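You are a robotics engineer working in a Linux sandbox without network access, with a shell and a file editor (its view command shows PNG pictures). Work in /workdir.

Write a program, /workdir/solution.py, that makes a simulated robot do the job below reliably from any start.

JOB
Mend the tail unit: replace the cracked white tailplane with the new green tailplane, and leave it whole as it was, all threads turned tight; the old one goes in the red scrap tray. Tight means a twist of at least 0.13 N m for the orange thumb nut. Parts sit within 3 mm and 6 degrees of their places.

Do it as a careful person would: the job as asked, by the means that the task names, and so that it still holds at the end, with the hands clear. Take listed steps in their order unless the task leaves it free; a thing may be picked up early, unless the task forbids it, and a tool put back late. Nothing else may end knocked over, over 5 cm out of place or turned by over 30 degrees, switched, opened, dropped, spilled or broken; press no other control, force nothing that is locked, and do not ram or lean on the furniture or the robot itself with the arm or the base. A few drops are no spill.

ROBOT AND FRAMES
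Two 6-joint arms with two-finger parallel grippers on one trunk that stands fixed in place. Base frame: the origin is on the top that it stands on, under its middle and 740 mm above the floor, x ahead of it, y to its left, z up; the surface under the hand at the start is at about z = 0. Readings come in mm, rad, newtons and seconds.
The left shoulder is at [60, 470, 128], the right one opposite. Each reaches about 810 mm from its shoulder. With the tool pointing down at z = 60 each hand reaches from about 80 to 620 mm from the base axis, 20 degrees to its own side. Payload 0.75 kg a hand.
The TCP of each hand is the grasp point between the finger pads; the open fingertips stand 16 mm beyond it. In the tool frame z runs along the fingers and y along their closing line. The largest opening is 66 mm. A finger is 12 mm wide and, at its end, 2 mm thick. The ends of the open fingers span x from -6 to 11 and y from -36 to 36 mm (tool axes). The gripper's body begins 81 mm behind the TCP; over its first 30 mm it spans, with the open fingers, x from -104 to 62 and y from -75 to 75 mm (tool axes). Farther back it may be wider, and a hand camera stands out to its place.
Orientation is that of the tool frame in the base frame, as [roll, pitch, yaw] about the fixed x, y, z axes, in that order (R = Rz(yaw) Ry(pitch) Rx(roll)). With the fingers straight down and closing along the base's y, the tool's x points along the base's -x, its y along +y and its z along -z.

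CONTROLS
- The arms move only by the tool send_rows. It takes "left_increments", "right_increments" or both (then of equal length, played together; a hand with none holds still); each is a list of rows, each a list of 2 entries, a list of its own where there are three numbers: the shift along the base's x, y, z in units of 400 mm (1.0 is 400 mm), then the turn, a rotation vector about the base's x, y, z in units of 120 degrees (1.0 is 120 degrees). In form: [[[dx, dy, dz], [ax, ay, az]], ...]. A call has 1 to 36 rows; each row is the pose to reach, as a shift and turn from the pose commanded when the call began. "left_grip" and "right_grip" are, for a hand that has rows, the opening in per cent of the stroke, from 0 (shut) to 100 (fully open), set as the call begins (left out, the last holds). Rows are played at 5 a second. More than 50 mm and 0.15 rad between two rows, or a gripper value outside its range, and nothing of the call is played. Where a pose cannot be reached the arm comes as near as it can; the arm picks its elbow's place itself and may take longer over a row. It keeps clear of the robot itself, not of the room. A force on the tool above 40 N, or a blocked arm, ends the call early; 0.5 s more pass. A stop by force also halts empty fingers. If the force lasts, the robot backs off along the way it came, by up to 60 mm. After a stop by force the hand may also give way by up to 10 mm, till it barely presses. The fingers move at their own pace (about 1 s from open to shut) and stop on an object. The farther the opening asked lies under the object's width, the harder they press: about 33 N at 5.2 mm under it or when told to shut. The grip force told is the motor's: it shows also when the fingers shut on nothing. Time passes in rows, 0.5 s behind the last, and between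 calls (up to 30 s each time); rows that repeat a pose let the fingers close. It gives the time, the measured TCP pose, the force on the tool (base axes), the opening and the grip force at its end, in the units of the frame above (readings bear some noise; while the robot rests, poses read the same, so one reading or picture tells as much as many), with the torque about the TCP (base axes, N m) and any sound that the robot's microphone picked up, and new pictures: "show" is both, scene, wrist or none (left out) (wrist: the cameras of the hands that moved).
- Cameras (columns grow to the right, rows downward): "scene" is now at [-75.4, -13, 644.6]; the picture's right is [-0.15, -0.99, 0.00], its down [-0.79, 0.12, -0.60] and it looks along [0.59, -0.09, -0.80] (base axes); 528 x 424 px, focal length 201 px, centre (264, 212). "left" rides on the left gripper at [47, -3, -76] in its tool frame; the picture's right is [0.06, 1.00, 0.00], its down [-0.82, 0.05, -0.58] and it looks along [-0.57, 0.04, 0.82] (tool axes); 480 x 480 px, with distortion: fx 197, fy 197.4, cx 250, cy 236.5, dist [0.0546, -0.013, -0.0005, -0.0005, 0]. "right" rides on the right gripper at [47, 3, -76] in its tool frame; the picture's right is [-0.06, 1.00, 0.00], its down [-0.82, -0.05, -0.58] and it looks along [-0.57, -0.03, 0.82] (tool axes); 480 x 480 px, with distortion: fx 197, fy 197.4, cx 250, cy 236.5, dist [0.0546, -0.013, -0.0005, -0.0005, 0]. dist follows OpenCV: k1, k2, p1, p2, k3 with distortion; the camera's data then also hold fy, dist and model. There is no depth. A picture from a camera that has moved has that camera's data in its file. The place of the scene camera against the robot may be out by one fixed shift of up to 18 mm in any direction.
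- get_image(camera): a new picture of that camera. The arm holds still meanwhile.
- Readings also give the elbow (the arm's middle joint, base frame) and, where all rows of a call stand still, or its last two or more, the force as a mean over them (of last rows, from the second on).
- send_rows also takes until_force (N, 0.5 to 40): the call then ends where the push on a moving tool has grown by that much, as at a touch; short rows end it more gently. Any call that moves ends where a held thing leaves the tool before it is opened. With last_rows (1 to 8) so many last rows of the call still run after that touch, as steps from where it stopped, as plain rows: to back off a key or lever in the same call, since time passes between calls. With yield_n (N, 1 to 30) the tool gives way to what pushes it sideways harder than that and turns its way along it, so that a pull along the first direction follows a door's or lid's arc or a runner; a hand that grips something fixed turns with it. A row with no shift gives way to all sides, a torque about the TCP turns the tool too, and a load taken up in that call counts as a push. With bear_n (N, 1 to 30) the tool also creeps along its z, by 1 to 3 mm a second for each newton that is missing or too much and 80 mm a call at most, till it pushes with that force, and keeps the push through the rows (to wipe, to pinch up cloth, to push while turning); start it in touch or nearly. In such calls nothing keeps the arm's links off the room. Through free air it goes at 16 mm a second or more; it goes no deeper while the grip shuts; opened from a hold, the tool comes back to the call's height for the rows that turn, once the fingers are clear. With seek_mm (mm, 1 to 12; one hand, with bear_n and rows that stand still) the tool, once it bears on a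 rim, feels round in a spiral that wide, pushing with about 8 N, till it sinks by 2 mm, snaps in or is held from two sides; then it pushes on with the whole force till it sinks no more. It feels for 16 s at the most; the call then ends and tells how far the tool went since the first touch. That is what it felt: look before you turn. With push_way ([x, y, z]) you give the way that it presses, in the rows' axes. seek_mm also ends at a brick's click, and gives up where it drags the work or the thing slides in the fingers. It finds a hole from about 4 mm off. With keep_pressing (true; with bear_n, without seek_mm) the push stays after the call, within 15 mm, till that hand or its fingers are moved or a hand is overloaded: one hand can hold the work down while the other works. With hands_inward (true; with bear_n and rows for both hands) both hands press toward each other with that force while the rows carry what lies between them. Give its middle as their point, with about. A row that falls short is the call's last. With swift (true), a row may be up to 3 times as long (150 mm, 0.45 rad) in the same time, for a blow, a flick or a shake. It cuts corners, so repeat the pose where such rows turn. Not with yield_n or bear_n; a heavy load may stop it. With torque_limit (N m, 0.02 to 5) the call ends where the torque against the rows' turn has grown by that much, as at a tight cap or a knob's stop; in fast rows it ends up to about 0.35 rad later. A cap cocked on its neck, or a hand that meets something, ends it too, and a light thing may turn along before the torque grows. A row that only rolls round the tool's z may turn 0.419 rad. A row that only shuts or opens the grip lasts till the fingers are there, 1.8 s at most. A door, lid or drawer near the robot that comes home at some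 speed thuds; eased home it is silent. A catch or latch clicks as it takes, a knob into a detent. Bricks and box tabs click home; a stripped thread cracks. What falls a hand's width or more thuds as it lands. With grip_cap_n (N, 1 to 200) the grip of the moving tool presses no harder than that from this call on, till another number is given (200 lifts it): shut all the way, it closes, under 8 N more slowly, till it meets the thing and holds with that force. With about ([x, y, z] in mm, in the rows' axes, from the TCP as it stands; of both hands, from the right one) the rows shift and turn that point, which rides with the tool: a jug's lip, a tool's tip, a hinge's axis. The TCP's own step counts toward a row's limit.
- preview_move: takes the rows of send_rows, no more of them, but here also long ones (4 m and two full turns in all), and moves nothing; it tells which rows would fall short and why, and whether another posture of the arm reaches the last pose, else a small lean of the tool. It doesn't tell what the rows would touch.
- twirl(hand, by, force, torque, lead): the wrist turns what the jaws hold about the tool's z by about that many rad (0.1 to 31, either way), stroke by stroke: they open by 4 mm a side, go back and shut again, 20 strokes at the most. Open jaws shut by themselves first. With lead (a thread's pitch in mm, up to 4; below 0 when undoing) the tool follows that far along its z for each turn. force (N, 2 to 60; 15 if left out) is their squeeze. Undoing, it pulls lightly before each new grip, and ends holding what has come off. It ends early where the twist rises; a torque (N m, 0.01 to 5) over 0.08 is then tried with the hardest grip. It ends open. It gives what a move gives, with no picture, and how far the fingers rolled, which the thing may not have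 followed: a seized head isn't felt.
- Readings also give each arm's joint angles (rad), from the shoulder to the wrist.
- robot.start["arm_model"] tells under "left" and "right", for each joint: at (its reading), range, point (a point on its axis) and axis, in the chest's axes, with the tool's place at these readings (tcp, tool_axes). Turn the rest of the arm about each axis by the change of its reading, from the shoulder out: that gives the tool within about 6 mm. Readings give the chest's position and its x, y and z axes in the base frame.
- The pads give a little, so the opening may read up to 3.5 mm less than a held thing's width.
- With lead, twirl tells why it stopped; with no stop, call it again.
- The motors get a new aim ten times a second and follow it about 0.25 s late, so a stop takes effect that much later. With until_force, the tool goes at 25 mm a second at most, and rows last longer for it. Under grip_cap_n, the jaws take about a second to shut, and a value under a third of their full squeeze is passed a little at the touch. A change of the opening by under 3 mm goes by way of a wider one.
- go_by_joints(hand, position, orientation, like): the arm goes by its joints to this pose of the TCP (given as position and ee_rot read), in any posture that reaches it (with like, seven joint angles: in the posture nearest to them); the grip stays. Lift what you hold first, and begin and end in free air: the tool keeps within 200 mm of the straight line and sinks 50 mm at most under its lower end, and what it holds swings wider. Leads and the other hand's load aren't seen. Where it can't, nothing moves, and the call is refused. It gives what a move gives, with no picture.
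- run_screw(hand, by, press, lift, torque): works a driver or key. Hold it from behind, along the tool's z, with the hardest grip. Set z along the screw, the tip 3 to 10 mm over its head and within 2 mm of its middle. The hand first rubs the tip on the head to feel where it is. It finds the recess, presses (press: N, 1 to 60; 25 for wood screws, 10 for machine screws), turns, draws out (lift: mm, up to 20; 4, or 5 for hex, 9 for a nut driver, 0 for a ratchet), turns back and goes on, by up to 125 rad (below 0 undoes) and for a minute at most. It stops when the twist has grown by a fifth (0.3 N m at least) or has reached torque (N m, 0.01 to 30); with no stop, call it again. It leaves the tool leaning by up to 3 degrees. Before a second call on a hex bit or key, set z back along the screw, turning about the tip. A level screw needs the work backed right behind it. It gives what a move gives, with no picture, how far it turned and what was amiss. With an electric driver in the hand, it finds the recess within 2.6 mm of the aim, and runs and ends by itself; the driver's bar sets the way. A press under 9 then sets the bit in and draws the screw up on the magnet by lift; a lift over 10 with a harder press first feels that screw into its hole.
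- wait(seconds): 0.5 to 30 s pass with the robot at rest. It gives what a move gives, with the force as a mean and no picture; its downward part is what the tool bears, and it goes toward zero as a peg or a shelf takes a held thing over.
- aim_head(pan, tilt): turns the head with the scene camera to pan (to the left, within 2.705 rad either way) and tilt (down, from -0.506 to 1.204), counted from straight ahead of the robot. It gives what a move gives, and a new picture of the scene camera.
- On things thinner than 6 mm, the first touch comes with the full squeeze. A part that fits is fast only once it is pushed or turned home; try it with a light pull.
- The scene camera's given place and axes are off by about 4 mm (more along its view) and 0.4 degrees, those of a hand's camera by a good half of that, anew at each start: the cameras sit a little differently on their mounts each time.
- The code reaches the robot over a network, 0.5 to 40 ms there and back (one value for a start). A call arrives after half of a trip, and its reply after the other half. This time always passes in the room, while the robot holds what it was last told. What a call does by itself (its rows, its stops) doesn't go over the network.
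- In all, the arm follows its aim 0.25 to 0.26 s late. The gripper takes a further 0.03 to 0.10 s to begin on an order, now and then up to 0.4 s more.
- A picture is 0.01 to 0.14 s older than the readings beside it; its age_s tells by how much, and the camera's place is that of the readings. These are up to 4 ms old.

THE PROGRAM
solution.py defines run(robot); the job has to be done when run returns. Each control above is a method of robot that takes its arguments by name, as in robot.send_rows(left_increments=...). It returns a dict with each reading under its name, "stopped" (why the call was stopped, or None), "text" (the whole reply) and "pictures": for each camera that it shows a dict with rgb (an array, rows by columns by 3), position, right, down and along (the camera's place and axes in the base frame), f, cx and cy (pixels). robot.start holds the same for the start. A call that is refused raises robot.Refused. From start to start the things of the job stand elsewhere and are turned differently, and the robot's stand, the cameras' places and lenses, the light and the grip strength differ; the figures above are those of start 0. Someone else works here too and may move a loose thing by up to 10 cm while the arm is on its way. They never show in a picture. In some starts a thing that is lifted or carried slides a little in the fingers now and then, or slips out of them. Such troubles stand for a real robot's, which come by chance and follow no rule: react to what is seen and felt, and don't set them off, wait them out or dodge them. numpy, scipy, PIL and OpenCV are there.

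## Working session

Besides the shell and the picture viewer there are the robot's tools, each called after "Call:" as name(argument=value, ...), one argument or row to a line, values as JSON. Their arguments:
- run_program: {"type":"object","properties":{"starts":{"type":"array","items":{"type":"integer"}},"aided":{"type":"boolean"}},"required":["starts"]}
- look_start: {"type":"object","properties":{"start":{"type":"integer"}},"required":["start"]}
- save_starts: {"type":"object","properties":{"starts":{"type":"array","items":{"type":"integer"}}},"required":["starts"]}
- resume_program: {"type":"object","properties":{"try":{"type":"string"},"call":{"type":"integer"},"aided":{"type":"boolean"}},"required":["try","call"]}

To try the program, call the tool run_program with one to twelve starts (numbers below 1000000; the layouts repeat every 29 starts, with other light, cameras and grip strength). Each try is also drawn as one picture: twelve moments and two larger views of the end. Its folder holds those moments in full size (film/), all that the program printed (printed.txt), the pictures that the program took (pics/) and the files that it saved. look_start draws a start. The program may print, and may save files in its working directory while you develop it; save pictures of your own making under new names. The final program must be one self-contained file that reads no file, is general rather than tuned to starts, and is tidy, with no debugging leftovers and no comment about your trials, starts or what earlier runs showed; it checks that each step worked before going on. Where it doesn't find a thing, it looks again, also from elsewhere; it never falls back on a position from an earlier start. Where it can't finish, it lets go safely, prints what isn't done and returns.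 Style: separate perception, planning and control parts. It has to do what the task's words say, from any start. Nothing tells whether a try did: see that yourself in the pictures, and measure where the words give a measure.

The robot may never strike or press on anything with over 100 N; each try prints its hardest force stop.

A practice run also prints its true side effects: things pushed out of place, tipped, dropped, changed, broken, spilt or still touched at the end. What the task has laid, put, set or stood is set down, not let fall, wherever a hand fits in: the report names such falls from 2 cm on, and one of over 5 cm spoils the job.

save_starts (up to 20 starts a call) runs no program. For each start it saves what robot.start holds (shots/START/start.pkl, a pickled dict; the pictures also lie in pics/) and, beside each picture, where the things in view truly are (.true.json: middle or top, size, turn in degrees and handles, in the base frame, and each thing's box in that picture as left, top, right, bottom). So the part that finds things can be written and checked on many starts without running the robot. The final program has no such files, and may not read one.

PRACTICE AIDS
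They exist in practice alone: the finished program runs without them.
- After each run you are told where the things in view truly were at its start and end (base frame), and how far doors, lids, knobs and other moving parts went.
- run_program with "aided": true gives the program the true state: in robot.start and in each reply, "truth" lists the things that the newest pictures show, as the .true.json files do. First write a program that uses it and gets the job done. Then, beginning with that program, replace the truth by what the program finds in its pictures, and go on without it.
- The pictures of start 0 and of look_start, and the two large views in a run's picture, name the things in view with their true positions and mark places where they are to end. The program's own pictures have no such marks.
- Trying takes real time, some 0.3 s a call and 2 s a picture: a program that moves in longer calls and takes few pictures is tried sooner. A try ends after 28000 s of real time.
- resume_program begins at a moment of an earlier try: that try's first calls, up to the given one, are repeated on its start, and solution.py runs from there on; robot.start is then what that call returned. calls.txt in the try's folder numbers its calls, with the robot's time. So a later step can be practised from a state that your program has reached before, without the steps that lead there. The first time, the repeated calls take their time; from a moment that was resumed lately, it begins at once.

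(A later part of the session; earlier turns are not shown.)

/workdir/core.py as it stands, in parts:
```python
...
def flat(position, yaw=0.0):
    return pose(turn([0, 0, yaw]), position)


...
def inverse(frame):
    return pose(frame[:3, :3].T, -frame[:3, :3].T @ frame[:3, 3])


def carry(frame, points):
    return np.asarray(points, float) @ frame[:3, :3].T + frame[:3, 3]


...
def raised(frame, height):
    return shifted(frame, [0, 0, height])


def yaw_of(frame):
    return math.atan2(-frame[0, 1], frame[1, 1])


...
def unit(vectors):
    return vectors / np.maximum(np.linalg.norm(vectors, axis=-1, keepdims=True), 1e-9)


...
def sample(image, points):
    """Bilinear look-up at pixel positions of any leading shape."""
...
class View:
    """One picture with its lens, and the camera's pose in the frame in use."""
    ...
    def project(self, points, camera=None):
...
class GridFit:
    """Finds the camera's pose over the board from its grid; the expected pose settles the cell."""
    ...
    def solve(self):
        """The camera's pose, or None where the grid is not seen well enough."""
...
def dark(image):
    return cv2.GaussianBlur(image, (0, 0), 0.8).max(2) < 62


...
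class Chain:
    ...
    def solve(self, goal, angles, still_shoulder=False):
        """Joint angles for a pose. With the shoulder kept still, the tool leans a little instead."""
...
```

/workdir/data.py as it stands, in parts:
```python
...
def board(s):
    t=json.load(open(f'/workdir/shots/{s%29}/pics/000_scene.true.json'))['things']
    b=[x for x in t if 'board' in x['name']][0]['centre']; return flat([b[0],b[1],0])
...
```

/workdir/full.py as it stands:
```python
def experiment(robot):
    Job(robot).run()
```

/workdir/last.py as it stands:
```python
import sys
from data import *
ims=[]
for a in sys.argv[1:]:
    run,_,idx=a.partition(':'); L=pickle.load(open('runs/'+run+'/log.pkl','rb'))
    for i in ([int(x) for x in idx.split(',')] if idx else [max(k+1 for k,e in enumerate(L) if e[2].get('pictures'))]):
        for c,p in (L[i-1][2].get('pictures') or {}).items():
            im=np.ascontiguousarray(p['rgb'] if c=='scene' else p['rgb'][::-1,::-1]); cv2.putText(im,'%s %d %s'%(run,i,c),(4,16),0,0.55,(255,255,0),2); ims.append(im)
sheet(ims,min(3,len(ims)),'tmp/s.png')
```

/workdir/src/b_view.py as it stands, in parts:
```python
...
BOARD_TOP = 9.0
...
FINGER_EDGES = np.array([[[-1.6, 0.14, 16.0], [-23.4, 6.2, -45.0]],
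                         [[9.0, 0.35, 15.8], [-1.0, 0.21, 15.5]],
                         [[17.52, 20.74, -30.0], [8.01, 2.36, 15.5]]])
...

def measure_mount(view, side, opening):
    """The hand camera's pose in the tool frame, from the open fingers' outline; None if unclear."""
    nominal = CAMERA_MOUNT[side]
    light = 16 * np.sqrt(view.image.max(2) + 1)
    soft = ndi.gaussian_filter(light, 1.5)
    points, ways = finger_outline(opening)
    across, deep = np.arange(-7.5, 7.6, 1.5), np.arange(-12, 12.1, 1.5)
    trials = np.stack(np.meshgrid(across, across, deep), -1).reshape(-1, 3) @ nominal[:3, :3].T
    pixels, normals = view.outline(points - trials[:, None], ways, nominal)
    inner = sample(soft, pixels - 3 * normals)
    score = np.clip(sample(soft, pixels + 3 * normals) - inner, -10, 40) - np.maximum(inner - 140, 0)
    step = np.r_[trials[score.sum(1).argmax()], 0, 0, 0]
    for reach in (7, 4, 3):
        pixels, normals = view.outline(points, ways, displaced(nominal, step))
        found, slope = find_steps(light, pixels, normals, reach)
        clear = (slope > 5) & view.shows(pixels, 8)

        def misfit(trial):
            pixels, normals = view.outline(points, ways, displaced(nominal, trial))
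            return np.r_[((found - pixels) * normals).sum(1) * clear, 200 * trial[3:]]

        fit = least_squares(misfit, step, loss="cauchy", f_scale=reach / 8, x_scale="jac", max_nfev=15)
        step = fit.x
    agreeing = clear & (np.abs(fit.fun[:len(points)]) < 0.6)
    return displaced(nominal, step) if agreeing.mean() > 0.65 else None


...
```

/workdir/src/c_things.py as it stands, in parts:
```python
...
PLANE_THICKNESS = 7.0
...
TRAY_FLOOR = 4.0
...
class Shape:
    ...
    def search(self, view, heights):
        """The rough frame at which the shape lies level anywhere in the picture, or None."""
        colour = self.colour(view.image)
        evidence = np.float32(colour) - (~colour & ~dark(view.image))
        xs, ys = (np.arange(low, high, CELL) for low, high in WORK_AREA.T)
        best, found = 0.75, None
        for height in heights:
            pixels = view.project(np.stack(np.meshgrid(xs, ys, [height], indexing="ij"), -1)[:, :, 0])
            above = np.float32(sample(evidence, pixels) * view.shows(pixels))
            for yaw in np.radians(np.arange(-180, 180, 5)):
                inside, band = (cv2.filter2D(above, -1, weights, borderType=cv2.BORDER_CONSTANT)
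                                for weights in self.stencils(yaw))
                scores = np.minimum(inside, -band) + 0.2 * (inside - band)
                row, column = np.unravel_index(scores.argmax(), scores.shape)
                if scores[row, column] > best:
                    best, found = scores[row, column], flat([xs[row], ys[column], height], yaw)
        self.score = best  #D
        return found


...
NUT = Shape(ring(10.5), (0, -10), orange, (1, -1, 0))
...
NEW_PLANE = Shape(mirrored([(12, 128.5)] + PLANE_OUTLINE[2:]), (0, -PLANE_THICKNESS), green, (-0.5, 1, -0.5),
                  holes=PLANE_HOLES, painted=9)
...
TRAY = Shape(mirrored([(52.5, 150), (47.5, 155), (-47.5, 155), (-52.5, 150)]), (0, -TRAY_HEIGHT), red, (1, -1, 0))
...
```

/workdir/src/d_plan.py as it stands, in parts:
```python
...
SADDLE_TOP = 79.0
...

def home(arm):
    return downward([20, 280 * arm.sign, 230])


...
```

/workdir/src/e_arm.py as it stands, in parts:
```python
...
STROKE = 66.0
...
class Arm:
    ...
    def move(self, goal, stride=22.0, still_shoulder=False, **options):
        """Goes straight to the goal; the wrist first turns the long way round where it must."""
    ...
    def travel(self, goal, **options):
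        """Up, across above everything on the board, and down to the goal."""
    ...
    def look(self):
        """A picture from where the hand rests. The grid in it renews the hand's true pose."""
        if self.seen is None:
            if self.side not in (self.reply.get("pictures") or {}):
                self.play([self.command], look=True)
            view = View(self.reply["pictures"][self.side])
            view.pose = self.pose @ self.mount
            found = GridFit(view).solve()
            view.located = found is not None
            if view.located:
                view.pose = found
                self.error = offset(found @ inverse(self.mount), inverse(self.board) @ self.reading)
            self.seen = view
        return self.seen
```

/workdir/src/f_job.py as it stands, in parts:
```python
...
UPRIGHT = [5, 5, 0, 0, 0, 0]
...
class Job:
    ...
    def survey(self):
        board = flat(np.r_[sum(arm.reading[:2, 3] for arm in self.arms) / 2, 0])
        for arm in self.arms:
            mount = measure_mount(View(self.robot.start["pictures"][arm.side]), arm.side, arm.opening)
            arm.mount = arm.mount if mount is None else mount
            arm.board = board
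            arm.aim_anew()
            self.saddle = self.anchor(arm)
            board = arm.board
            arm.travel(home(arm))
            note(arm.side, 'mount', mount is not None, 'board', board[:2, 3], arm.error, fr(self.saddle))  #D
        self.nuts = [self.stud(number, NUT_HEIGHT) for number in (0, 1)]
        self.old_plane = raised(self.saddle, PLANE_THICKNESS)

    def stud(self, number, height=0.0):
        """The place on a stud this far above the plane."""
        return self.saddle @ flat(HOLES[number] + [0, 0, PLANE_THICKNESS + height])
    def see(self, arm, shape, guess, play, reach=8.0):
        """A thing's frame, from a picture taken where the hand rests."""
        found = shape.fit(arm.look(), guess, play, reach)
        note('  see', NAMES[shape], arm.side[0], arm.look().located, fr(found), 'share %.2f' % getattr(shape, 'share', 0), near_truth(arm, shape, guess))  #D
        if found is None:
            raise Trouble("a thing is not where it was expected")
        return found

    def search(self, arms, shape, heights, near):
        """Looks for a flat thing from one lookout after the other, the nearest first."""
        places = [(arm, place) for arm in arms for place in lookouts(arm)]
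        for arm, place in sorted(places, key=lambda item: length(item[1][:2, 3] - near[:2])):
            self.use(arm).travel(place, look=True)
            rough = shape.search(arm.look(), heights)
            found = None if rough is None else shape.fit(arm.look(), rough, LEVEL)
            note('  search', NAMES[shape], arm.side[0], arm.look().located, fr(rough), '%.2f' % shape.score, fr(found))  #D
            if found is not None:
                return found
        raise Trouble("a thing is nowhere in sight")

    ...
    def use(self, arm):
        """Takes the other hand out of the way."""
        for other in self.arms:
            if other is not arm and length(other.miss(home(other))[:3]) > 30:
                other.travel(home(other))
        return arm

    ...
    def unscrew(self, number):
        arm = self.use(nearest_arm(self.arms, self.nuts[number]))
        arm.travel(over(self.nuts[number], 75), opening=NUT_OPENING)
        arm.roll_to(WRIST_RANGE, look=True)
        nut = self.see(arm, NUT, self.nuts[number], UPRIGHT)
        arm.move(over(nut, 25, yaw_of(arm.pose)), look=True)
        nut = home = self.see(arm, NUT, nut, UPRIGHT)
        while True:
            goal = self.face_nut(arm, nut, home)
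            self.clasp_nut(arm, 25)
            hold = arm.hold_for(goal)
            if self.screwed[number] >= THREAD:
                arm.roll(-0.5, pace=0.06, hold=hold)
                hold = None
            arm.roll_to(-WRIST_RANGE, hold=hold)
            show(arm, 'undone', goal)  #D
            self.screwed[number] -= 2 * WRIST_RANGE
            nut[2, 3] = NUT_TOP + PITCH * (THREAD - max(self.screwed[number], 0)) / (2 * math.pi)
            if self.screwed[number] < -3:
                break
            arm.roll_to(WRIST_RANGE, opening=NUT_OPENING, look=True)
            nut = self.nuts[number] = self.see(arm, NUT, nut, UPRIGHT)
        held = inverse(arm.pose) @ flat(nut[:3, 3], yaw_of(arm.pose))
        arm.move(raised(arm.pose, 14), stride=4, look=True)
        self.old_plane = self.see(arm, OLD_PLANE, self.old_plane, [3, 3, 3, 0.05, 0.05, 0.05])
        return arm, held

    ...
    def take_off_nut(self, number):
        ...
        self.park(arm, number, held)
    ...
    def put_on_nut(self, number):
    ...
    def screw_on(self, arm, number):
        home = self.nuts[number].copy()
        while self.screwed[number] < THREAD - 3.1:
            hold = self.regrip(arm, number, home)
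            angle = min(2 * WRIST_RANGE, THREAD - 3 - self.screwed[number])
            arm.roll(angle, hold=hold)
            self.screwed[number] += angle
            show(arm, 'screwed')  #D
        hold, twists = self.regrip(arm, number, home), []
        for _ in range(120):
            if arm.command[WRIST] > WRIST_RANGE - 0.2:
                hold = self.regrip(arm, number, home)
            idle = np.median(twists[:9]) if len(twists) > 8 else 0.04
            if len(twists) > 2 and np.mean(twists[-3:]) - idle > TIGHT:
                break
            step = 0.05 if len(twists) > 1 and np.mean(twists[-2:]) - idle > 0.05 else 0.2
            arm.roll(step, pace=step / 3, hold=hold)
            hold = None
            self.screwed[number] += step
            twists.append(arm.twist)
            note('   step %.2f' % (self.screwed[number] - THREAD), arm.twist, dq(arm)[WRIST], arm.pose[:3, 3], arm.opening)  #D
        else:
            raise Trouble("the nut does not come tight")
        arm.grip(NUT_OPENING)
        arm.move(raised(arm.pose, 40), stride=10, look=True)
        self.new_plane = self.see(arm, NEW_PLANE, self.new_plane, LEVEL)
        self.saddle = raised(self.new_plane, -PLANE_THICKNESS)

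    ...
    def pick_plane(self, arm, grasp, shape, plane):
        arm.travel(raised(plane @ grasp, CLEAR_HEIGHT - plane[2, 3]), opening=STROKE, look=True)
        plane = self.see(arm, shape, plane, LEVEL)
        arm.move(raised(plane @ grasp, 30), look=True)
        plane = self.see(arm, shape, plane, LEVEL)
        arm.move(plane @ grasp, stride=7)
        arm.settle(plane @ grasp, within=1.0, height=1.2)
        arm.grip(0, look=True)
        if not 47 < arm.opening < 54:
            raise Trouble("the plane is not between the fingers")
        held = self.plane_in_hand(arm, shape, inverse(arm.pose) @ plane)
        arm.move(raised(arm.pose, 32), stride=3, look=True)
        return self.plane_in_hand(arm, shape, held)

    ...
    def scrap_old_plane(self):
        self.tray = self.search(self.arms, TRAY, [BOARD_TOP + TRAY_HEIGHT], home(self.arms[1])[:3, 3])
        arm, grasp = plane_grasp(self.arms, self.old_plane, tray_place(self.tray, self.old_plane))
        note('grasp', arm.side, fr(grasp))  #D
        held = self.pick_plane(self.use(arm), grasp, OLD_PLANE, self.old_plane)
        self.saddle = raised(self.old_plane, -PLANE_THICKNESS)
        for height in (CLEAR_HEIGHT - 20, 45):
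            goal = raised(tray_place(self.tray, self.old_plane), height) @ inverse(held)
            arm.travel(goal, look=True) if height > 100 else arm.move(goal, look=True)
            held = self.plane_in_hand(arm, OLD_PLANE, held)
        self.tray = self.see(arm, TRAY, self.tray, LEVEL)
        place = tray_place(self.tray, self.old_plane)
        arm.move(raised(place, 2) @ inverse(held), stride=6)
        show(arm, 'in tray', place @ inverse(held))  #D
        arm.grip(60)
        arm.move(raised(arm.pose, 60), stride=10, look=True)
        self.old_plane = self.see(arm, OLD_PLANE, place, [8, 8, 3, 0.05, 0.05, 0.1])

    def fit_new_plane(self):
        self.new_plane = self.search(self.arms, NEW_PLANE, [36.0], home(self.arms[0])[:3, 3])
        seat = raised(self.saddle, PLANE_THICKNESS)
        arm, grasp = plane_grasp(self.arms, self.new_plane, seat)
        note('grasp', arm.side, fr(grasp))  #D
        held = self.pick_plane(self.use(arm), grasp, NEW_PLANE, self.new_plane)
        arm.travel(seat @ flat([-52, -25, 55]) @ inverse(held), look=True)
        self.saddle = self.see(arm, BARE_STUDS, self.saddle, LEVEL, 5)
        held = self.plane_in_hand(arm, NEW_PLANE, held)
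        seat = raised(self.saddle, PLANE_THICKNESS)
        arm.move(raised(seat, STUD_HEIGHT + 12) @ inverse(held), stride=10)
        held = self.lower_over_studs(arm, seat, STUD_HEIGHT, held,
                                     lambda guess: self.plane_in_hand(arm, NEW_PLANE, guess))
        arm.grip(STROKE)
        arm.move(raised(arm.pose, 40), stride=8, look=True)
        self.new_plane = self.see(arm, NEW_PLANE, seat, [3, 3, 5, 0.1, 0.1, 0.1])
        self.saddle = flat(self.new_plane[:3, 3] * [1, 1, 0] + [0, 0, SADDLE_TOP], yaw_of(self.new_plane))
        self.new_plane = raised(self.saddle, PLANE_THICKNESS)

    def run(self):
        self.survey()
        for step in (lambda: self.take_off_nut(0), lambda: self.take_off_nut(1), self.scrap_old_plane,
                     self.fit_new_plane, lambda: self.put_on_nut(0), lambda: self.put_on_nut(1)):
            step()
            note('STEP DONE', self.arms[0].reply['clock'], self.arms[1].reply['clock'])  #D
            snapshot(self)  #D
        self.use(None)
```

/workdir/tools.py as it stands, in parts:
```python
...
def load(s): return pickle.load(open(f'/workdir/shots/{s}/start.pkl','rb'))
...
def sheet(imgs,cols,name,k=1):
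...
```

View /workdir/tmp/s.png

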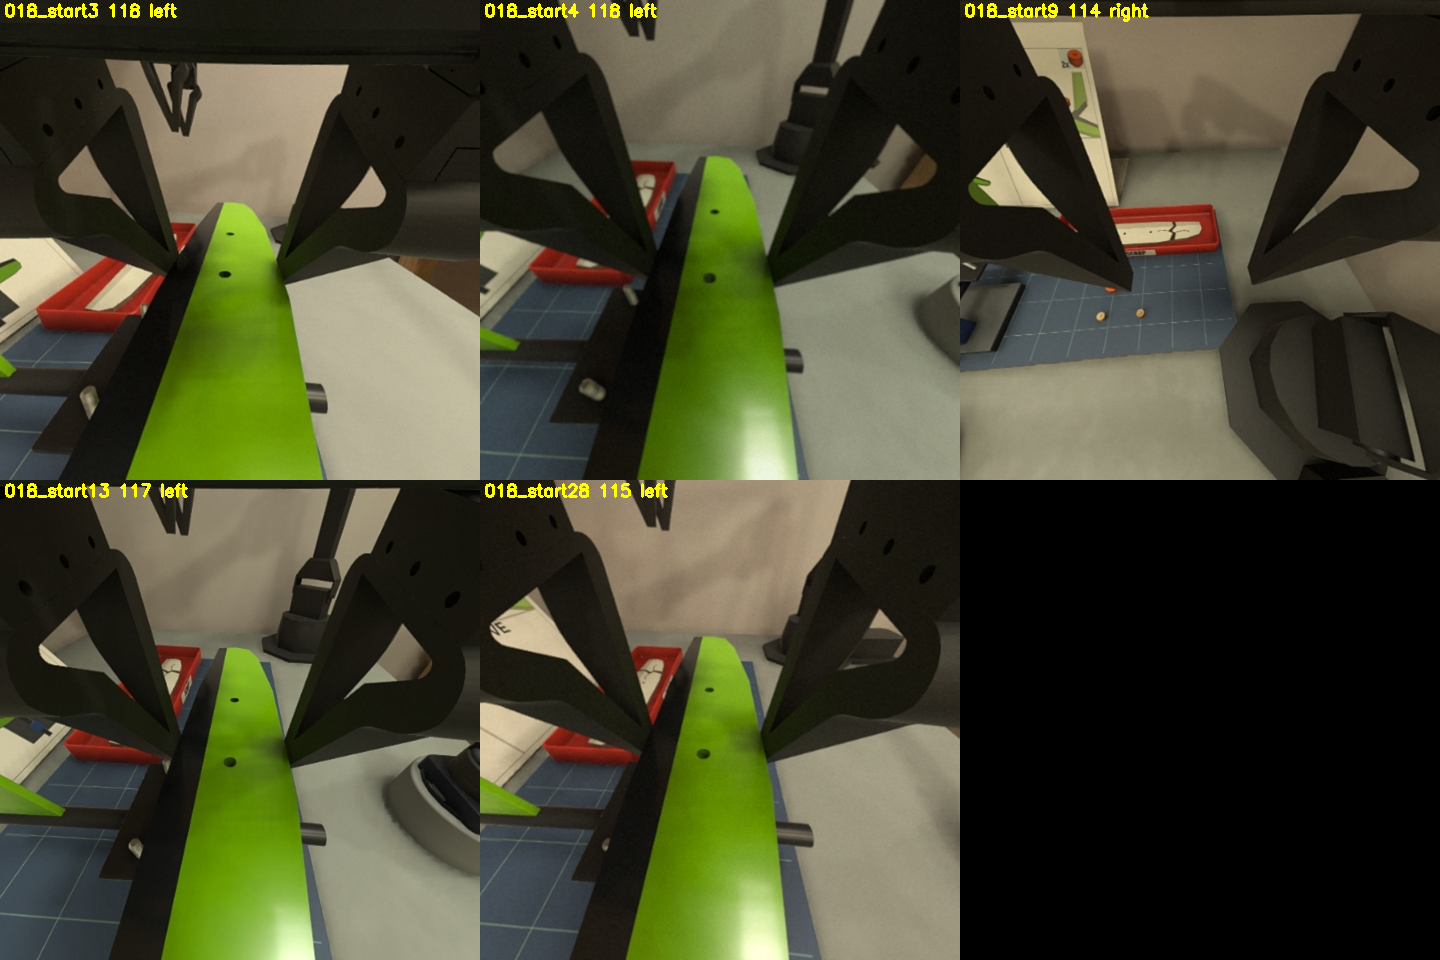

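```bash
cd /workdir && grep search runs/018_start9/notes.txt | head -5; python3 last.py 018_start9:104,106,107; cat > t29.py <<'E'
from data import *
for run in ['018_start9','018_start0','018_start3','018_start4','018_start13','018_start28']:
    n=[int(l[1:l.index(']')]) for l in open(f'runs/{run}/notes.txt') if 'search green' in l][0]
    L=pickle.load(open(f'runs/{run}/log.pkl','rb')); B=board(int(run.split('start')[1]))
    v=View(L[n-1][2]['pictures']['left']); v.pose=inverse(B)@v.pose; v.pose=GridFit(v).solve()
    pts=np.array([[48,250+y,36] for y in range(-110,111,20)])
    c=sample(v.image,v.project(pts)); h=cv2.cvtColor(np.float32(c[None]),cv2.COLOR_RGB2HSV)[0]
    print(run,h.T)
E
python3 t29.py
```

```text
[90]   search tray r True [  70.  -232.5   39. ] [  -0.   -0. -180.] 0.85 [  76.68 -235.58   39.  ] [  -0.    0. -180.]
[104]   search green l True None 0.75 None
[105]   search green l True None 0.75 None
[106]   search green l True None 0.75 None
[107]   search green l True None 0.75 None
018_start9 [[ 78.31  78.82  78.69  79.24  78.96  78.19  79.52  78.84  79.22  80.07  79.6   78.72]
 [  1.     1.     1.     0.99   1.     1.     1.     0.99   0.99   0.99   0.99   1.  ]
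 [157.12 159.42 156.58 152.65 143.85 139.58 135.82 133.66 128.86 130.57 136.62 135.18]]
018_start0 [[ 77.24  76.97  76.78  76.92  77.11  76.48  77.01  76.91  76.67  77.22  76.81  76.81]
 [  1.     1.     1.     0.99   1.     1.     0.99   1.     1.     1.     1.     1.  ]
 [166.85 163.71 165.71 169.22 167.36 164.68 163.46 158.2  156.   155.08 155.87 151.4 ]]
018_start3 [[ 76.4   76.48  76.22  76.04  76.28  76.27  76.35  76.21  75.75  76.18  75.95  76.33]
 [  1.     1.     1.     1.     1.     0.99   1.     1.     1.     0.99   0.99   0.98]
 [194.47 190.06 189.39 189.23 193.3  196.04 191.71 188.69 187.1  187.87 183.14 183.62]]
018_start4 [[ 79.41  79.17  78.75  79.12  78.77  78.86  79.47  79.82  80.06  79.58  79.55  79.41]
 [  1.     1.     1.     1.     1.     1.     0.99   1.     0.98   0.99   1.     0.99]
 [165.1  172.95 172.96 173.63 167.56 163.   159.65 148.54 146.8  145.49 145.66 150.01]]
018_start13 [[ 78.91  79.    78.69  78.41  78.87  78.7   79.21  78.77  78.96  78.66  78.73  78.86]
 [  1.     1.     1.     1.     0.99   1.     1.     1.     1.     1.     0.99   1.  ]
 [160.54 165.9  174.23 176.69 175.28 169.97 165.16 161.61 158.   154.93 154.93 157.94]]
018_start28 [[ 77.57  77.06  76.6   76.72  76.46  76.32  76.41  76.72  76.37  76.61  76.65  76.85]
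 [  1.     1.     1.     1.     1.     1.     1.     0.99   1.     0.99   1.     1.  ]
 [167.23 171.78 180.86 187.89 186.7  185.6  183.05 182.23 178.82 178.71 177.26 177.63]]
```

View /workdir/tmp/s.png

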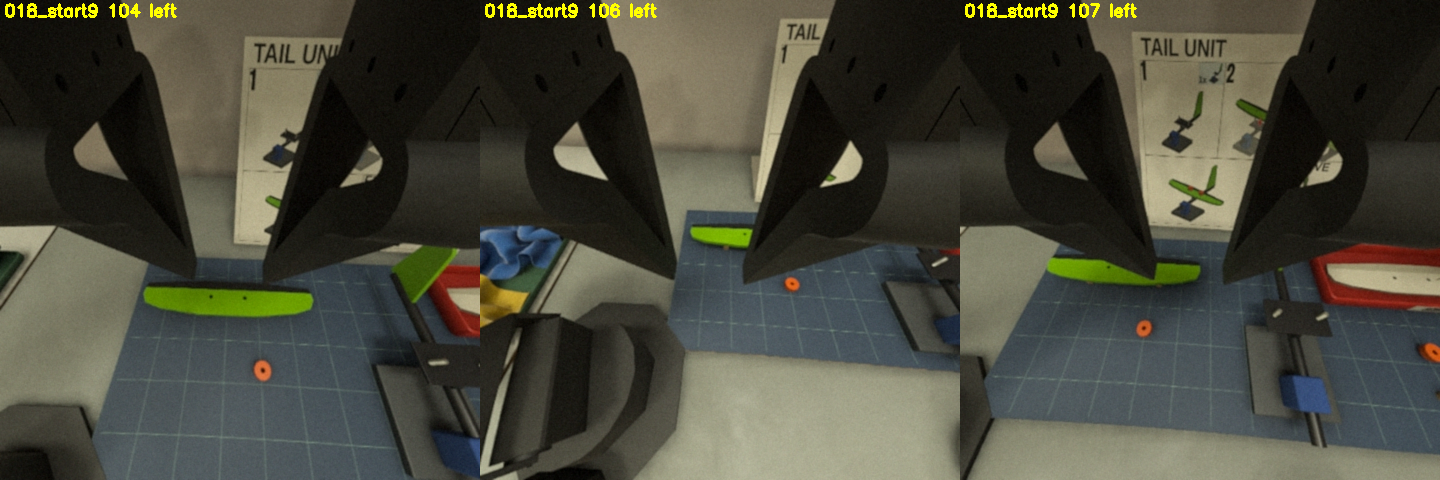

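```bash
cd /workdir && cat > t30.py <<'E'
from data import *
run='018_start9'
L=pickle.load(open(f'runs/{run}/log.pkl','rb')); B=board(9)
ims=[]
for run,n in (('018_start9',104),('018_start9',107),('018_start4',118),('018_start0',87)):
    L=pickle.load(open(f'runs/{run}/log.pkl','rb'))
    im=np.float32(list(L[n-1][2]['pictures'].values())[0]['rgb'])
    s=cv2.GaussianBlur(im,(0,0),0.8)
    d1=dark(im); d2=d1&(s[...,2]<1.15*s[...,0]+4)
    o=im.copy(); o[d1]=(255,0,0); o[d2]=(255,0,255); ims.append(np.uint8(o[::-1,::-1]))
sheet(ims,4,'tmp/s.png')
E
python3 t30.py; python3 -c "
import cv2; i=cv2.imread('/workdir/tmp/s.png'); cv2.imwrite('/workdir/tmp/s.png',cv2.resize(i,None,fx=0.6,fy=0.6,interpolation=cv2.INTER_AREA))"
```

```text
(no output)
```

View /workdir/tmp/s.png

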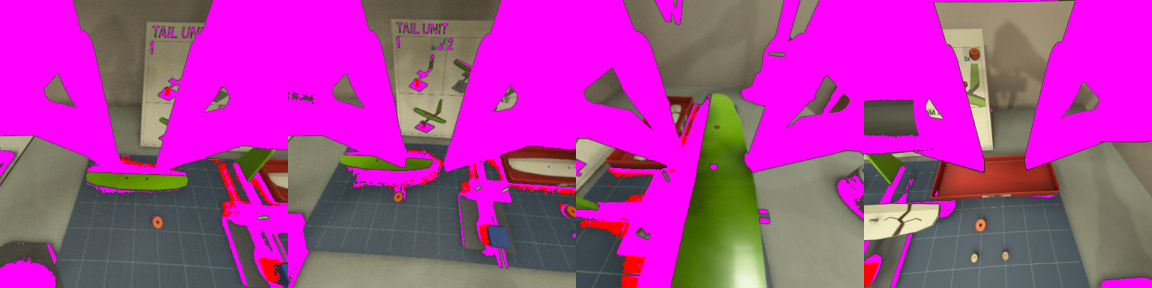

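```bash
cd /workdir && python3 - <<'E'
p='src/b_view.py'; s=open(p).read()
s=s.replace('''def measure_mount(''','''def finger_mask(view, mount, opening):
    """The two wedges of the picture in which the fingers stand."""
    mask = np.zeros(view.image.shape[:2], np.uint8)
    for side in (-1, 1):
        (inner, up), _, (out, outer) = view.project((FINGER_EDGES + [0, opening / 2, 0]) * [1, side, 1], mount)
        wedge = [inner, inner + 900 * unit(up - inner), outer + 900 * unit(out - outer), outer]
        cv2.fillPoly(mask, [np.int32(wedge)], 1)
    return cv2.dilate(mask, np.ones((9, 9))) > 0


def measure_mount(''')
open(p,'w').write(s)
p='src/c_things.py'; s=open(p).read()
s=s.replace("(~colour & ~dark(view.image))","(~colour & ~view.hidden)")
open(p,'w').write(s)
p='src/e_arm.py'; s=open(p).read()
s=s.replace("""            view.pose = self.pose @ self.mount
""","""            view.pose = self.pose @ self.mount
            view.hidden = finger_mask(view, self.mount, self.opening)
""")
open(p,'w').write(s)
p='src/d_plan.py'; s=open(p).read()
s=s.replace('''def home(arm):''','''def above_floor(goal, floor):
    """The tool pose, raised as far as is needed to keep the fingertips off a floor."""
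    lowest = carry(goal, [[x, y, 16] for x in (-2, 9) for y in (-26, 26)])[:, 2].min()
    return raised(goal, max(0.0, floor + 1 - lowest))


def home(arm):''')
open(p,'w').write(s)
p='src/f_job.py'; s=open(p).read()
s=s.replace("self.use(arm).travel(place, look=True)","self.use(arm).travel(place, opening=STROKE, look=True)")
s=s.replace("arm.move(raised(place, 2) @ inverse(held), stride=6)","arm.move(above_floor(raised(place, 1) @ inverse(held), BOARD_TOP + TRAY_FLOOR + 1), stride=6)")
s=s.replace("flat([-52, -25, 55])","flat([-68, -25, 45])")
s=s.replace("""        self.old_plane = raised(self.saddle, PLANE_THICKNESS)

    def stud""","""        self.old_plane = raised(self.saddle, PLANE_THICKNESS)
        self.homes = [nut.copy() for nut in self.nuts]

    def stud""")
s=s.replace("nut = home = self.see(arm, NUT, nut, UPRIGHT)","nut, home = self.see(arm, NUT, nut, UPRIGHT), self.homes[number]")
s=s.replace("home = self.nuts[number].copy()","home = self.homes[number]")
s=s.replace("        arm.move(plane @ grasp, stride=7)\n","        self.seen_plane = plane\n        arm.move(plane @ grasp, stride=7)\n")
s=s.replace("self.saddle = raised(self.old_plane, -PLANE_THICKNESS)","self.saddle = flat(self.seen_plane[:3, 3] * [1, 1, 0] + [0, 0, SADDLE_TOP], yaw_of(self.seen_plane))")
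s=s.replace("""    def run(self):
        self.survey()
        for step in (lambda: self.take_off_nut(0), lambda: self.take_off_nut(1), self.scrap_old_plane,
                     self.fit_new_plane, lambda: self.put_on_nut(0), lambda: self.put_on_nut(1)):
""","""    def run(self, first=0):
        if not first:
            self.survey()
        for step in (lambda: self.take_off_nut(0), lambda: self.take_off_nut(1), self.scrap_old_plane,
                     self.fit_new_plane, lambda: self.put_on_nut(0), lambda: self.put_on_nut(1))[first:]:
""")
open(p,'w').write(s)
E
./mk.sh full.py; cat > t30.py <<'E'
from data import *
ims=[]
for run,n,sh in (('018_start9',104,NEW_PLANE),('018_start9',107,NEW_PLANE),('018_start4',109,NEW_PLANE),('018_start0',87,TRAY)):
    L=pickle.load(open(f'runs/{run}/log.pkl','rb')); B=board(int(run.split('start')[1])); r=L[n-1][2]
    side,p=list(r['pictures'].items())[0]
    v=View(p); v.pose=inverse(B)@v.pose; v.pose=GridFit(v).solve()
    m=measure_mount(View(L[0][2]['pictures'][side]),side,66)
    v.hidden=finger_mask(v,m,r[side+'_grip_width'])
    f=sh.search(v,[36 if sh is NEW_PLANE else 39]); print(None if f is None else f[:3,3],sh.score)
    o=v.image.copy(); o[v.hidden]+=(90,0,90); ims.append(np.uint8(np.clip(o[::-1,::-1],0,255)))
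sheet(ims,4,'tmp/s.png')
i=cv2.imread('/workdir/tmp/s.png'); cv2.imwrite('/workdir/tmp/s.png',cv2.resize(i,None,fx=0.6,fy=0.6,interpolation=cv2.INTER_AREA))
E
python3 t30.py
```

```text
[ 55. 250.  36.] 1.3237841
[ 55.  247.5  36. ] 1.0050364Traceback (most recent call last):
  File "/workdir/t30.py", line 5, in <module>
    side,p=list(r['pictures'].items())[0]
           ~~~~~~~~~~~~~~~~~~~~~~~~~~~^^^
IndexError: list index out of range
```

View /workdir/tmp/s.png

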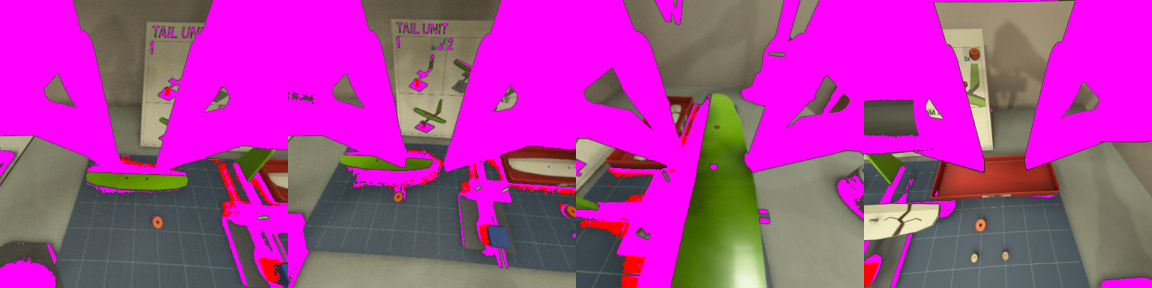

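Call:
run_program(
  starts=[1,2,3,4,5,6,7,8,9,10,11,12],
  aided=true,
)

```text
start 1: the program ran to its end; ended at 609 s after 282 calls; force stops 0; side effects: none; picture: runs/019_start1/film.png
truly, at the start (base frame, mm): new green tailplane middle [345.0, 250.0, 33.0], turned -90.0 degrees; orange thumb nut middle [270.0, 26.0, 93.0], turned -90.0 degrees; orange thumb nut middle [270.0, -26.0, 93.0], turned -90.0 degrees; cracked white tailplane middle [270.0, 0.0, 82.0], turned -90.0 degrees; tail scrap top [365.0, -235.0, 13.0], turned -90.0 degrees; tail boom middle [276.0, 0.0, 78.0], turned -90.0 degrees; red scrap tray middle [365.0, -235.0, 24.0], turned -90.0 degrees; tail repair board middle [290.0, 0.0, 15.0], turned -90.0 degrees; tail leaflet middle [556.0, -60.0, 133.0], turned -91.0 degrees
truly, at the end (base frame, mm): new green tailplane middle [273.0, -2.0, 82.0], turned -90.0 degrees; orange thumb nut middle [274.0, 24.0, 93.0], turned -99.0 degrees; orange thumb nut middle [274.0, -28.0, 93.0], turned 108.0 degrees; cracked white tailplane middle [363.0, -231.0, 17.0], turned -89.0 degrees; tail scrap top [365.0, -235.0, 13.0], turned -90.0 degrees; tail boom middle [280.0, -2.0, 78.0], turned -90.0 degrees; tail repair board middle [290.0, 0.0, 15.0], turned -90.0 degrees; red scrap tray middle [365.0, -235.0, 24.0], turned -90.0 degrees; tail leaflet middle [556.0, -60.0, 133.0], turned -91.0 degrees
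EXC <run_path>.Trouble: a thing is not where it was expected

start 2: the program ran to its end; ended at 630 s after 295 calls; force stops 0; side effects: none; picture: runs/019_start2/film.png
truly, at the start (base frame, mm): new green tailplane middle [295.0, 250.0, 33.0], turned -90.0 degrees; orange thumb nut middle [220.0, 26.0, 93.0], turned -90.0 degrees; orange thumb nut middle [220.0, -26.0, 93.0], turned -90.0 degrees; cracked white tailplane middle [220.0, 0.0, 82.0], turned -90.0 degrees; tail scrap top [315.0, -235.0, 13.0], turned -90.0 degrees; tail boom middle [226.0, 0.0, 78.0], turned -90.0 degrees; tail repair board middle [240.0, 0.0, 15.0], turned -90.0 degrees; tail leaflet middle [508.0, -22.0, 133.0], turned -90.0 degrees; red scrap tray middle [315.0, -235.0, 24.0], turned -90.0 degrees
truly, at the end (base frame, mm): new green tailplane middle [222.0, -1.0, 82.0], turned -90.0 degrees; orange thumb nut middle [222.0, 25.0, 93.0], turned -90.0 degrees; orange thumb nut middle [222.0, -27.0, 93.0], turned 118.0 degrees; cracked white tailplane middle [315.0, -233.0, 17.0], turned -90.0 degrees; tail scrap top [315.0, -235.0, 13.0], turned -90.0 degrees; red scrap tray middle [315.0, -235.0, 24.0], turned -90.0 degrees; tail boom middle [229.0, -1.0, 78.0], turned -90.0 degrees; tail repair board middle [240.0, 0.0, 15.0], turned -90.0 degrees; tail leaflet middle [508.0, -22.0, 133.0], turned -90.0 degrees

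start 3: the program ran to its end; ended at 246 s after 96 calls; force stops 0; side effects: none; picture: runs/019_start3/film.png
truly, at the start (base frame, mm): new green tailplane middle [395.0, 200.0, 33.0], turned -90.0 degrees; orange thumb nut middle [320.0, -24.0, 93.0], turned -90.0 degrees; orange thumb nut middle [320.0, -76.0, 93.0], turned -90.0 degrees; cracked white tailplane middle [320.0, -50.0, 82.0], turned -90.0 degrees; tail scrap top [415.0, -285.0, 13.0], turned -90.0 degrees; tail boom middle [326.0, -50.0, 78.0], turned -90.0 degrees; tail repair board middle [340.0, -50.0, 15.0], turned -90.0 degrees; tail leaflet middle [598.0, -34.0, 133.0], turned -92.0 degrees; red scrap tray middle [415.0, -285.0, 24.0], turned -90.0 degrees
truly, at the end (base frame, mm): new green tailplane middle [395.0, 200.0, 33.0], turned -90.0 degrees; orange thumb nut middle [305.0, -309.0, 16.0], turned 144.0 degrees; orange thumb nut middle [306.0, -249.0, 16.0], turned 154.0 degrees; cracked white tailplane middle [275.0, -3.0, 64.0], turned -69.0 degrees; tail scrap top [415.0, -285.0, 13.0], turned -90.0 degrees; tail boom middle [328.0, -51.0, 78.0], turned -89.0 degrees; tail repair board middle [340.0, -50.0, 15.0], turned -90.0 degrees; red scrap tray middle [415.0, -285.0, 24.0], turned -90.0 degrees; tail leaflet middle [598.0, -34.0, 133.0], turned -92.0 degrees
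EXC <run_path>.Trouble: stopped in row 2 (right hand): the held thing left the tool; the commanded pose is now the measured one

start 4: the program ran to its end; ended at 502 s after 238 calls; force stops 0; side effects: none; picture: runs/019_start4/film.png
truly, at the start (base frame, mm): new green tailplane middle [395.0, 300.0, 33.0], turned -90.0 degrees; orange thumb nut middle [320.0, 76.0, 93.0], turned -90.0 degrees; orange thumb nut middle [320.0, 24.0, 93.0], turned -90.0 degrees; cracked white tailplane middle [320.0, 50.0, 82.0], turned -90.0 degrees; tail scrap top [415.0, -185.0, 13.0], turned -90.0 degrees; tail boom middle [326.0, 50.0, 78.0], turned -90.0 degrees; red scrap tray middle [415.0, -185.0, 24.0], turned -90.0 degrees; tail repair board middle [340.0, 50.0, 15.0], turned -90.0 degrees; tail leaflet middle [599.0, 86.0, 133.0], turned -90.0 degrees
truly, at the end (base frame, mm): new green tailplane middle [328.0, 53.0, 82.0], turned -93.0 degrees; orange thumb nut middle [382.0, 310.0, 17.0], turned -54.0 degrees; orange thumb nut middle [325.0, 27.0, 93.0], turned 171.0 degrees; cracked white tailplane middle [415.0, -185.0, 17.0], turned -90.0 degrees; tail scrap top [415.0, -185.0, 13.0], turned -90.0 degrees; red scrap tray middle [415.0, -185.0, 24.0], turned -90.0 degrees; tail boom middle [334.0, 52.0, 78.0], turned -95.0 degrees; tail repair board middle [340.0, 50.0, 15.0], turned -90.0 degrees; tail leaflet middle [599.0, 86.0, 133.0], turned -90.0 degrees
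EXC <run_path>.Trouble: a thing is not where it was expected

start 5: the program ran to its end; ended at 640 s after 302 calls; force stops 0; side effects: none; picture: runs/019_start5/film.png
truly, at the start (base frame, mm): new green tailplane middle [345.0, 250.0, 33.0], turned -90.0 degrees; orange thumb nut middle [270.0, 26.0, 93.0], turned -90.0 degrees; orange thumb nut middle [270.0, -26.0, 93.0], turned -90.0 degrees; cracked white tailplane middle [270.0, 0.0, 82.0], turned -90.0 degrees; tail scrap top [365.0, -235.0, 13.0], turned -90.0 degrees; red scrap tray middle [365.0, -235.0, 24.0], turned -90.0 degrees; tail boom middle [276.0, 0.0, 78.0], turned -90.0 degrees; tail repair board middle [290.0, 0.0, 15.0], turned -90.0 degrees; tail leaflet middle [553.0, -56.0, 133.0], turned -88.0 degrees
truly, at the end (base frame, mm): new green tailplane middle [273.0, 1.0, 82.0], turned -89.0 degrees; orange thumb nut middle [273.0, 27.0, 93.0], turned -95.0 degrees; orange thumb nut middle [274.0, -25.0, 93.0], turned 131.0 degrees; cracked white tailplane middle [366.0, -234.0, 17.0], turned -90.0 degrees; tail scrap top [365.0, -235.0, 13.0], turned -90.0 degrees; red scrap tray middle [365.0, -235.0, 24.0], turned -90.0 degrees; tail boom middle [280.0, 1.0, 78.0], turned -89.0 degrees; tail repair board middle [290.0, 0.0, 15.0], turned -90.0 degrees; tail leaflet middle [553.0, -56.0, 133.0], turned -88.0 degrees

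start 6: the program ran to its end; ended at 649 s after 309 calls; force stops 0; side effects: none; picture: runs/019_start6/film.png
truly, at the start (base frame, mm): new green tailplane middle [395.0, 300.0, 33.0], turned -90.0 degrees; orange thumb nut middle [320.0, 76.0, 93.0], turned -90.0 degrees; orange thumb nut middle [320.0, 24.0, 93.0], turned -90.0 degrees; cracked white tailplane middle [320.0, 50.0, 82.0], turned -90.0 degrees; tail scrap top [415.0, -185.0, 13.0], turned -90.0 degrees; red scrap tray middle [415.0, -185.0, 24.0], turned -90.0 degrees; tail boom middle [326.0, 50.0, 78.0], turned -90.0 degrees; tail repair board middle [340.0, 50.0, 15.0], turned -90.0 degrees; tail leaflet middle [598.0, 16.0, 133.0], turned -91.0 degrees
truly, at the end (base frame, mm): new green tailplane middle [325.0, 52.0, 82.0], turned -91.0 degrees; orange thumb nut middle [326.0, 77.0, 93.0], turned -101.0 degrees; orange thumb nut middle [324.0, 25.0, 93.0], turned -102.0 degrees; cracked white tailplane middle [415.0, -182.0, 17.0], turned -90.0 degrees; tail scrap top [415.0, -186.0, 13.0], turned -90.0 degrees; red scrap tray middle [415.0, -186.0, 24.0], turned -90.0 degrees; tail boom middle [331.0, 51.0, 78.0], turned -92.0 degrees; tail repair board middle [340.0, 49.0, 15.0], turned -90.0 degrees; tail leaflet middle [598.0, 16.0, 133.0], turned -91.0 degrees

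start 7: the program ran to its end; ended at 287 s after 111 calls; force stops 0; side effects: tail new is still touched; tail new does not stay where it was left; picture: runs/019_start7/film.png
truly, at the start (base frame, mm): new green tailplane middle [395.0, 200.0, 33.0], turned -90.0 degrees; orange thumb nut middle [320.0, -24.0, 93.0], turned -90.0 degrees; orange thumb nut middle [320.0, -76.0, 93.0], turned -90.0 degrees; cracked white tailplane middle [320.0, -50.0, 82.0], turned -90.0 degrees; tail scrap top [415.0, -285.0, 13.0], turned -90.0 degrees; tail boom middle [326.0, -50.0, 78.0], turned -90.0 degrees; red scrap tray middle [415.0, -285.0, 24.0], turned -90.0 degrees; tail repair board middle [340.0, -50.0, 15.0], turned -90.0 degrees; tail leaflet middle [615.0, -3.0, 133.0], turned -89.0 degrees
truly, at the end (base frame, mm): new green tailplane middle [260.0, -80.0, 126.0], turned -87.0 degrees; orange thumb nut middle [305.0, -309.0, 16.0], turned 175.0 degrees; orange thumb nut middle [306.0, -249.0, 16.0], turned -176.0 degrees; cracked white tailplane middle [415.0, -283.0, 17.0], turned -89.0 degrees; tail scrap top [415.0, -285.0, 13.0], turned -90.0 degrees; tail boom middle [330.0, -52.0, 78.0], turned -88.0 degrees; tail repair board middle [340.0, -50.0, 15.0], turned -90.0 degrees; red scrap tray middle [415.0, -285.0, 24.0], turned -90.0 degrees; tail leaflet middle [615.0, -3.0, 133.0], turned -89.0 degrees
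EXC <run_path>.Trouble: a thing is not where it was expected

start 8: the program ran to its end; ended at 132 s after 54 calls; force stops 0; side effects: tail nut is still touched; tail scrap is still touched; picture: runs/019_start8/film.png
truly, at the start (base frame, mm): new green tailplane middle [345.0, 250.0, 33.0], turned -90.0 degrees; orange thumb nut middle [270.0, 26.0, 93.0], turned -90.0 degrees; orange thumb nut middle [270.0, -26.0, 93.0], turned -90.0 degrees; cracked white tailplane middle [270.0, 0.0, 82.0], turned -90.0 degrees; tail scrap top [365.0, -235.0, 13.0], turned -90.0 degrees; red scrap tray middle [365.0, -235.0, 24.0], turned -90.0 degrees; tail boom middle [276.0, 0.0, 78.0], turned -90.0 degrees; tail repair board middle [290.0, 0.0, 15.0], turned -90.0 degrees; tail leaflet middle [551.0, -9.0, 133.0], turned -92.0 degrees
truly, at the end (base frame, mm): new green tailplane middle [345.0, 250.0, 33.0], turned -90.0 degrees; orange thumb nut middle [271.0, 24.0, 93.0], turned -89.0 degrees; orange thumb nut middle [323.0, -319.0, 44.0], turned 158.0 degrees; cracked white tailplane middle [272.0, -2.0, 82.0], turned -89.0 degrees; tail scrap top [365.0, -235.0, 13.0], turned -90.0 degrees; red scrap tray middle [365.0, -235.0, 24.0], turned -90.0 degrees; tail repair board middle [290.0, 0.0, 15.0], turned -90.0 degrees; tail boom middle [278.0, -2.0, 78.0], turned -89.0 degrees; tail leaflet middle [551.0, -9.0, 133.0], turned -92.0 degrees
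EXC <run_path>.Trouble: a thing is not where it was expected

start 9: the program ran to its end; ended at 491 s after 215 calls; force stops 0; side effects: tail nut is still touched; picture: runs/019_start9/film.png
truly, at the start (base frame, mm): new green tailplane middle [295.0, 250.0, 33.0], turned -90.0 degrees; orange thumb nut middle [220.0, 26.0, 93.0], turned -90.0 degrees; orange thumb nut middle [220.0, -26.0, 93.0], turned -90.0 degrees; cracked white tailplane middle [220.0, 0.0, 82.0], turned -90.0 degrees; tail scrap top [315.0, -235.0, 13.0], turned -90.0 degrees; tail leaflet middle [510.0, 32.0, 133.0], turned -91.0 degrees; red scrap tray middle [315.0, -235.0, 24.0], turned -90.0 degrees; tail boom middle [226.0, 0.0, 78.0], turned -90.0 degrees; tail repair board middle [240.0, 0.0, 15.0], turned -90.0 degrees
truly, at the end (base frame, mm): new green tailplane middle [221.0, 1.0, 82.0], turned -90.0 degrees; orange thumb nut middle [222.0, 29.0, 105.0], turned -68.0 degrees; orange thumb nut middle [221.0, -24.0, 93.0], turned 136.0 degrees; cracked white tailplane middle [315.0, -233.0, 17.0], turned -89.0 degrees; tail scrap top [315.0, -235.0, 13.0], turned -90.0 degrees; tail boom middle [228.0, 2.0, 78.0], turned -90.0 degrees; tail repair board middle [240.0, 0.0, 15.0], turned -90.0 degrees; red scrap tray middle [315.0, -235.0, 24.0], turned -90.0 degrees; tail leaflet middle [510.0, 32.0, 133.0], turned -91.0 degrees
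EXC <run_path>.Trouble: a thing is not where it was expected

start 10: the program ran to its end; ended at 300 s after 118 calls; force stops 0; side effects: tail new is still touched; tail new does not stay where it was left; picture: runs/019_start10/film.png
truly, at the start (base frame, mm): new green tailplane middle [395.0, 200.0, 33.0], turned -90.0 degrees; orange thumb nut middle [320.0, -24.0, 93.0], turned -90.0 degrees; orange thumb nut middle [320.0, -76.0, 93.0], turned -90.0 degrees; cracked white tailplane middle [320.0, -50.0, 82.0], turned -90.0 degrees; tail scrap top [415.0, -285.0, 13.0], turned -90.0 degrees; tail boom middle [326.0, -50.0, 78.0], turned -90.0 degrees; tail repair board middle [340.0, -50.0, 15.0], turned -90.0 degrees; red scrap tray middle [415.0, -285.0, 24.0], turned -90.0 degrees; tail leaflet middle [612.0, -63.0, 133.0], turned -90.0 degrees
truly, at the end (base frame, mm): new green tailplane middle [269.0, -82.0, 126.0], turned -81.0 degrees; orange thumb nut middle [305.0, -309.0, 16.0], turned 166.0 degrees; orange thumb nut middle [305.0, -250.0, 16.0], turned 165.0 degrees; cracked white tailplane middle [415.0, -284.0, 17.0], turned -90.0 degrees; tail scrap top [415.0, -285.0, 13.0], turned -90.0 degrees; tail boom middle [335.0, -53.0, 78.0], turned -82.0 degrees; tail repair board middle [340.0, -50.0, 15.0], turned -90.0 degrees; red scrap tray middle [415.0, -285.0, 24.0], turned -90.0 degrees; tail leaflet middle [612.0, -63.0, 133.0], turned -90.0 degrees
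EXC <run_path>.Trouble: a thing is not where it was expected

start 11: the program ran to its end; ended at 328 s after 139 calls; force stops 0; side effects: none; picture: runs/019_start11/film.png
truly, at the start (base frame, mm): new green tailplane middle [345.0, 250.0, 33.0], turned -90.0 degrees; orange thumb nut middle [270.0, 26.0, 93.0], turned -90.0 degrees; orange thumb nut middle [270.0, -26.0, 93.0], turned -90.0 degrees; cracked white tailplane middle [270.0, 0.0, 82.0], turned -90.0 degrees; tail scrap top [365.0, -235.0, 13.0], turned -90.0 degrees; tail boom middle [276.0, 0.0, 78.0], turned -90.0 degrees; tail repair board middle [290.0, 0.0, 15.0], turned -90.0 degrees; tail leaflet middle [553.0, 33.0, 133.0], turned -91.0 degrees; red scrap tray middle [365.0, -235.0, 24.0], turned -90.0 degrees
truly, at the end (base frame, mm): new green tailplane middle [271.0, 1.0, 83.0], turned -89.0 degrees; orange thumb nut middle [256.0, 200.0, 16.0], turned -56.0 degrees; orange thumb nut middle [278.0, -133.0, 19.0], turned 161.0 degrees; cracked white tailplane middle [364.0, -234.0, 17.0], turned -90.0 degrees; tail scrap top [365.0, -235.0, 13.0], turned -90.0 degrees; red scrap tray middle [365.0, -235.0, 24.0], turned -90.0 degrees; tail boom middle [277.0, 1.0, 78.0], turned -90.0 degrees; tail repair board middle [290.0, 0.0, 15.0], turned -90.0 degrees; tail leaflet middle [553.0, 33.0, 133.0], turned -91.0 degrees
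EXC <run_path>.Trouble: a thing is not where it was expected

start 12: the program ran to its end; ended at 507 s after 251 calls; force stops 0; side effects: tail nut is still touched; picture: runs/019_start12/film.png
truly, at the start (base frame, mm): new green tailplane middle [345.0, 250.0, 33.0], turned -90.0 degrees; orange thumb nut middle [270.0, 26.0, 93.0], turned -90.0 degrees; orange thumb nut middle [270.0, -26.0, 93.0], turned -90.0 degrees; cracked white tailplane middle [270.0, 0.0, 82.0], turned -90.0 degrees; tail scrap top [365.0, -235.0, 13.0], turned -90.0 degrees; red scrap tray middle [365.0, -235.0, 24.0], turned -90.0 degrees; tail boom middle [276.0, 0.0, 78.0], turned -90.0 degrees; tail repair board middle [290.0, 0.0, 15.0], turned -90.0 degrees; tail leaflet middle [561.0, 3.0, 133.0], turned -89.0 degrees
truly, at the end (base frame, mm): new green tailplane middle [272.0, 1.0, 82.0], turned -88.0 degrees; orange thumb nut middle [271.0, 28.0, 106.0], turned -64.0 degrees; orange thumb nut middle [274.0, -25.0, 93.0], turned 129.0 degrees; cracked white tailplane middle [367.0, -234.0, 17.0], turned -90.0 degrees; tail scrap top [365.0, -235.0, 13.0], turned -90.0 degrees; tail boom middle [279.0, 1.0, 78.0], turned -88.0 degrees; tail repair board middle [290.0, 0.0, 15.0], turned -90.0 degrees; red scrap tray middle [365.0, -235.0, 24.0], turned -90.0 degrees; tail leaflet middle [561.0, 3.0, 133.0], turned -89.0 degrees
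EXC <run_path>.Trouble: a thing is not where it was expected
```

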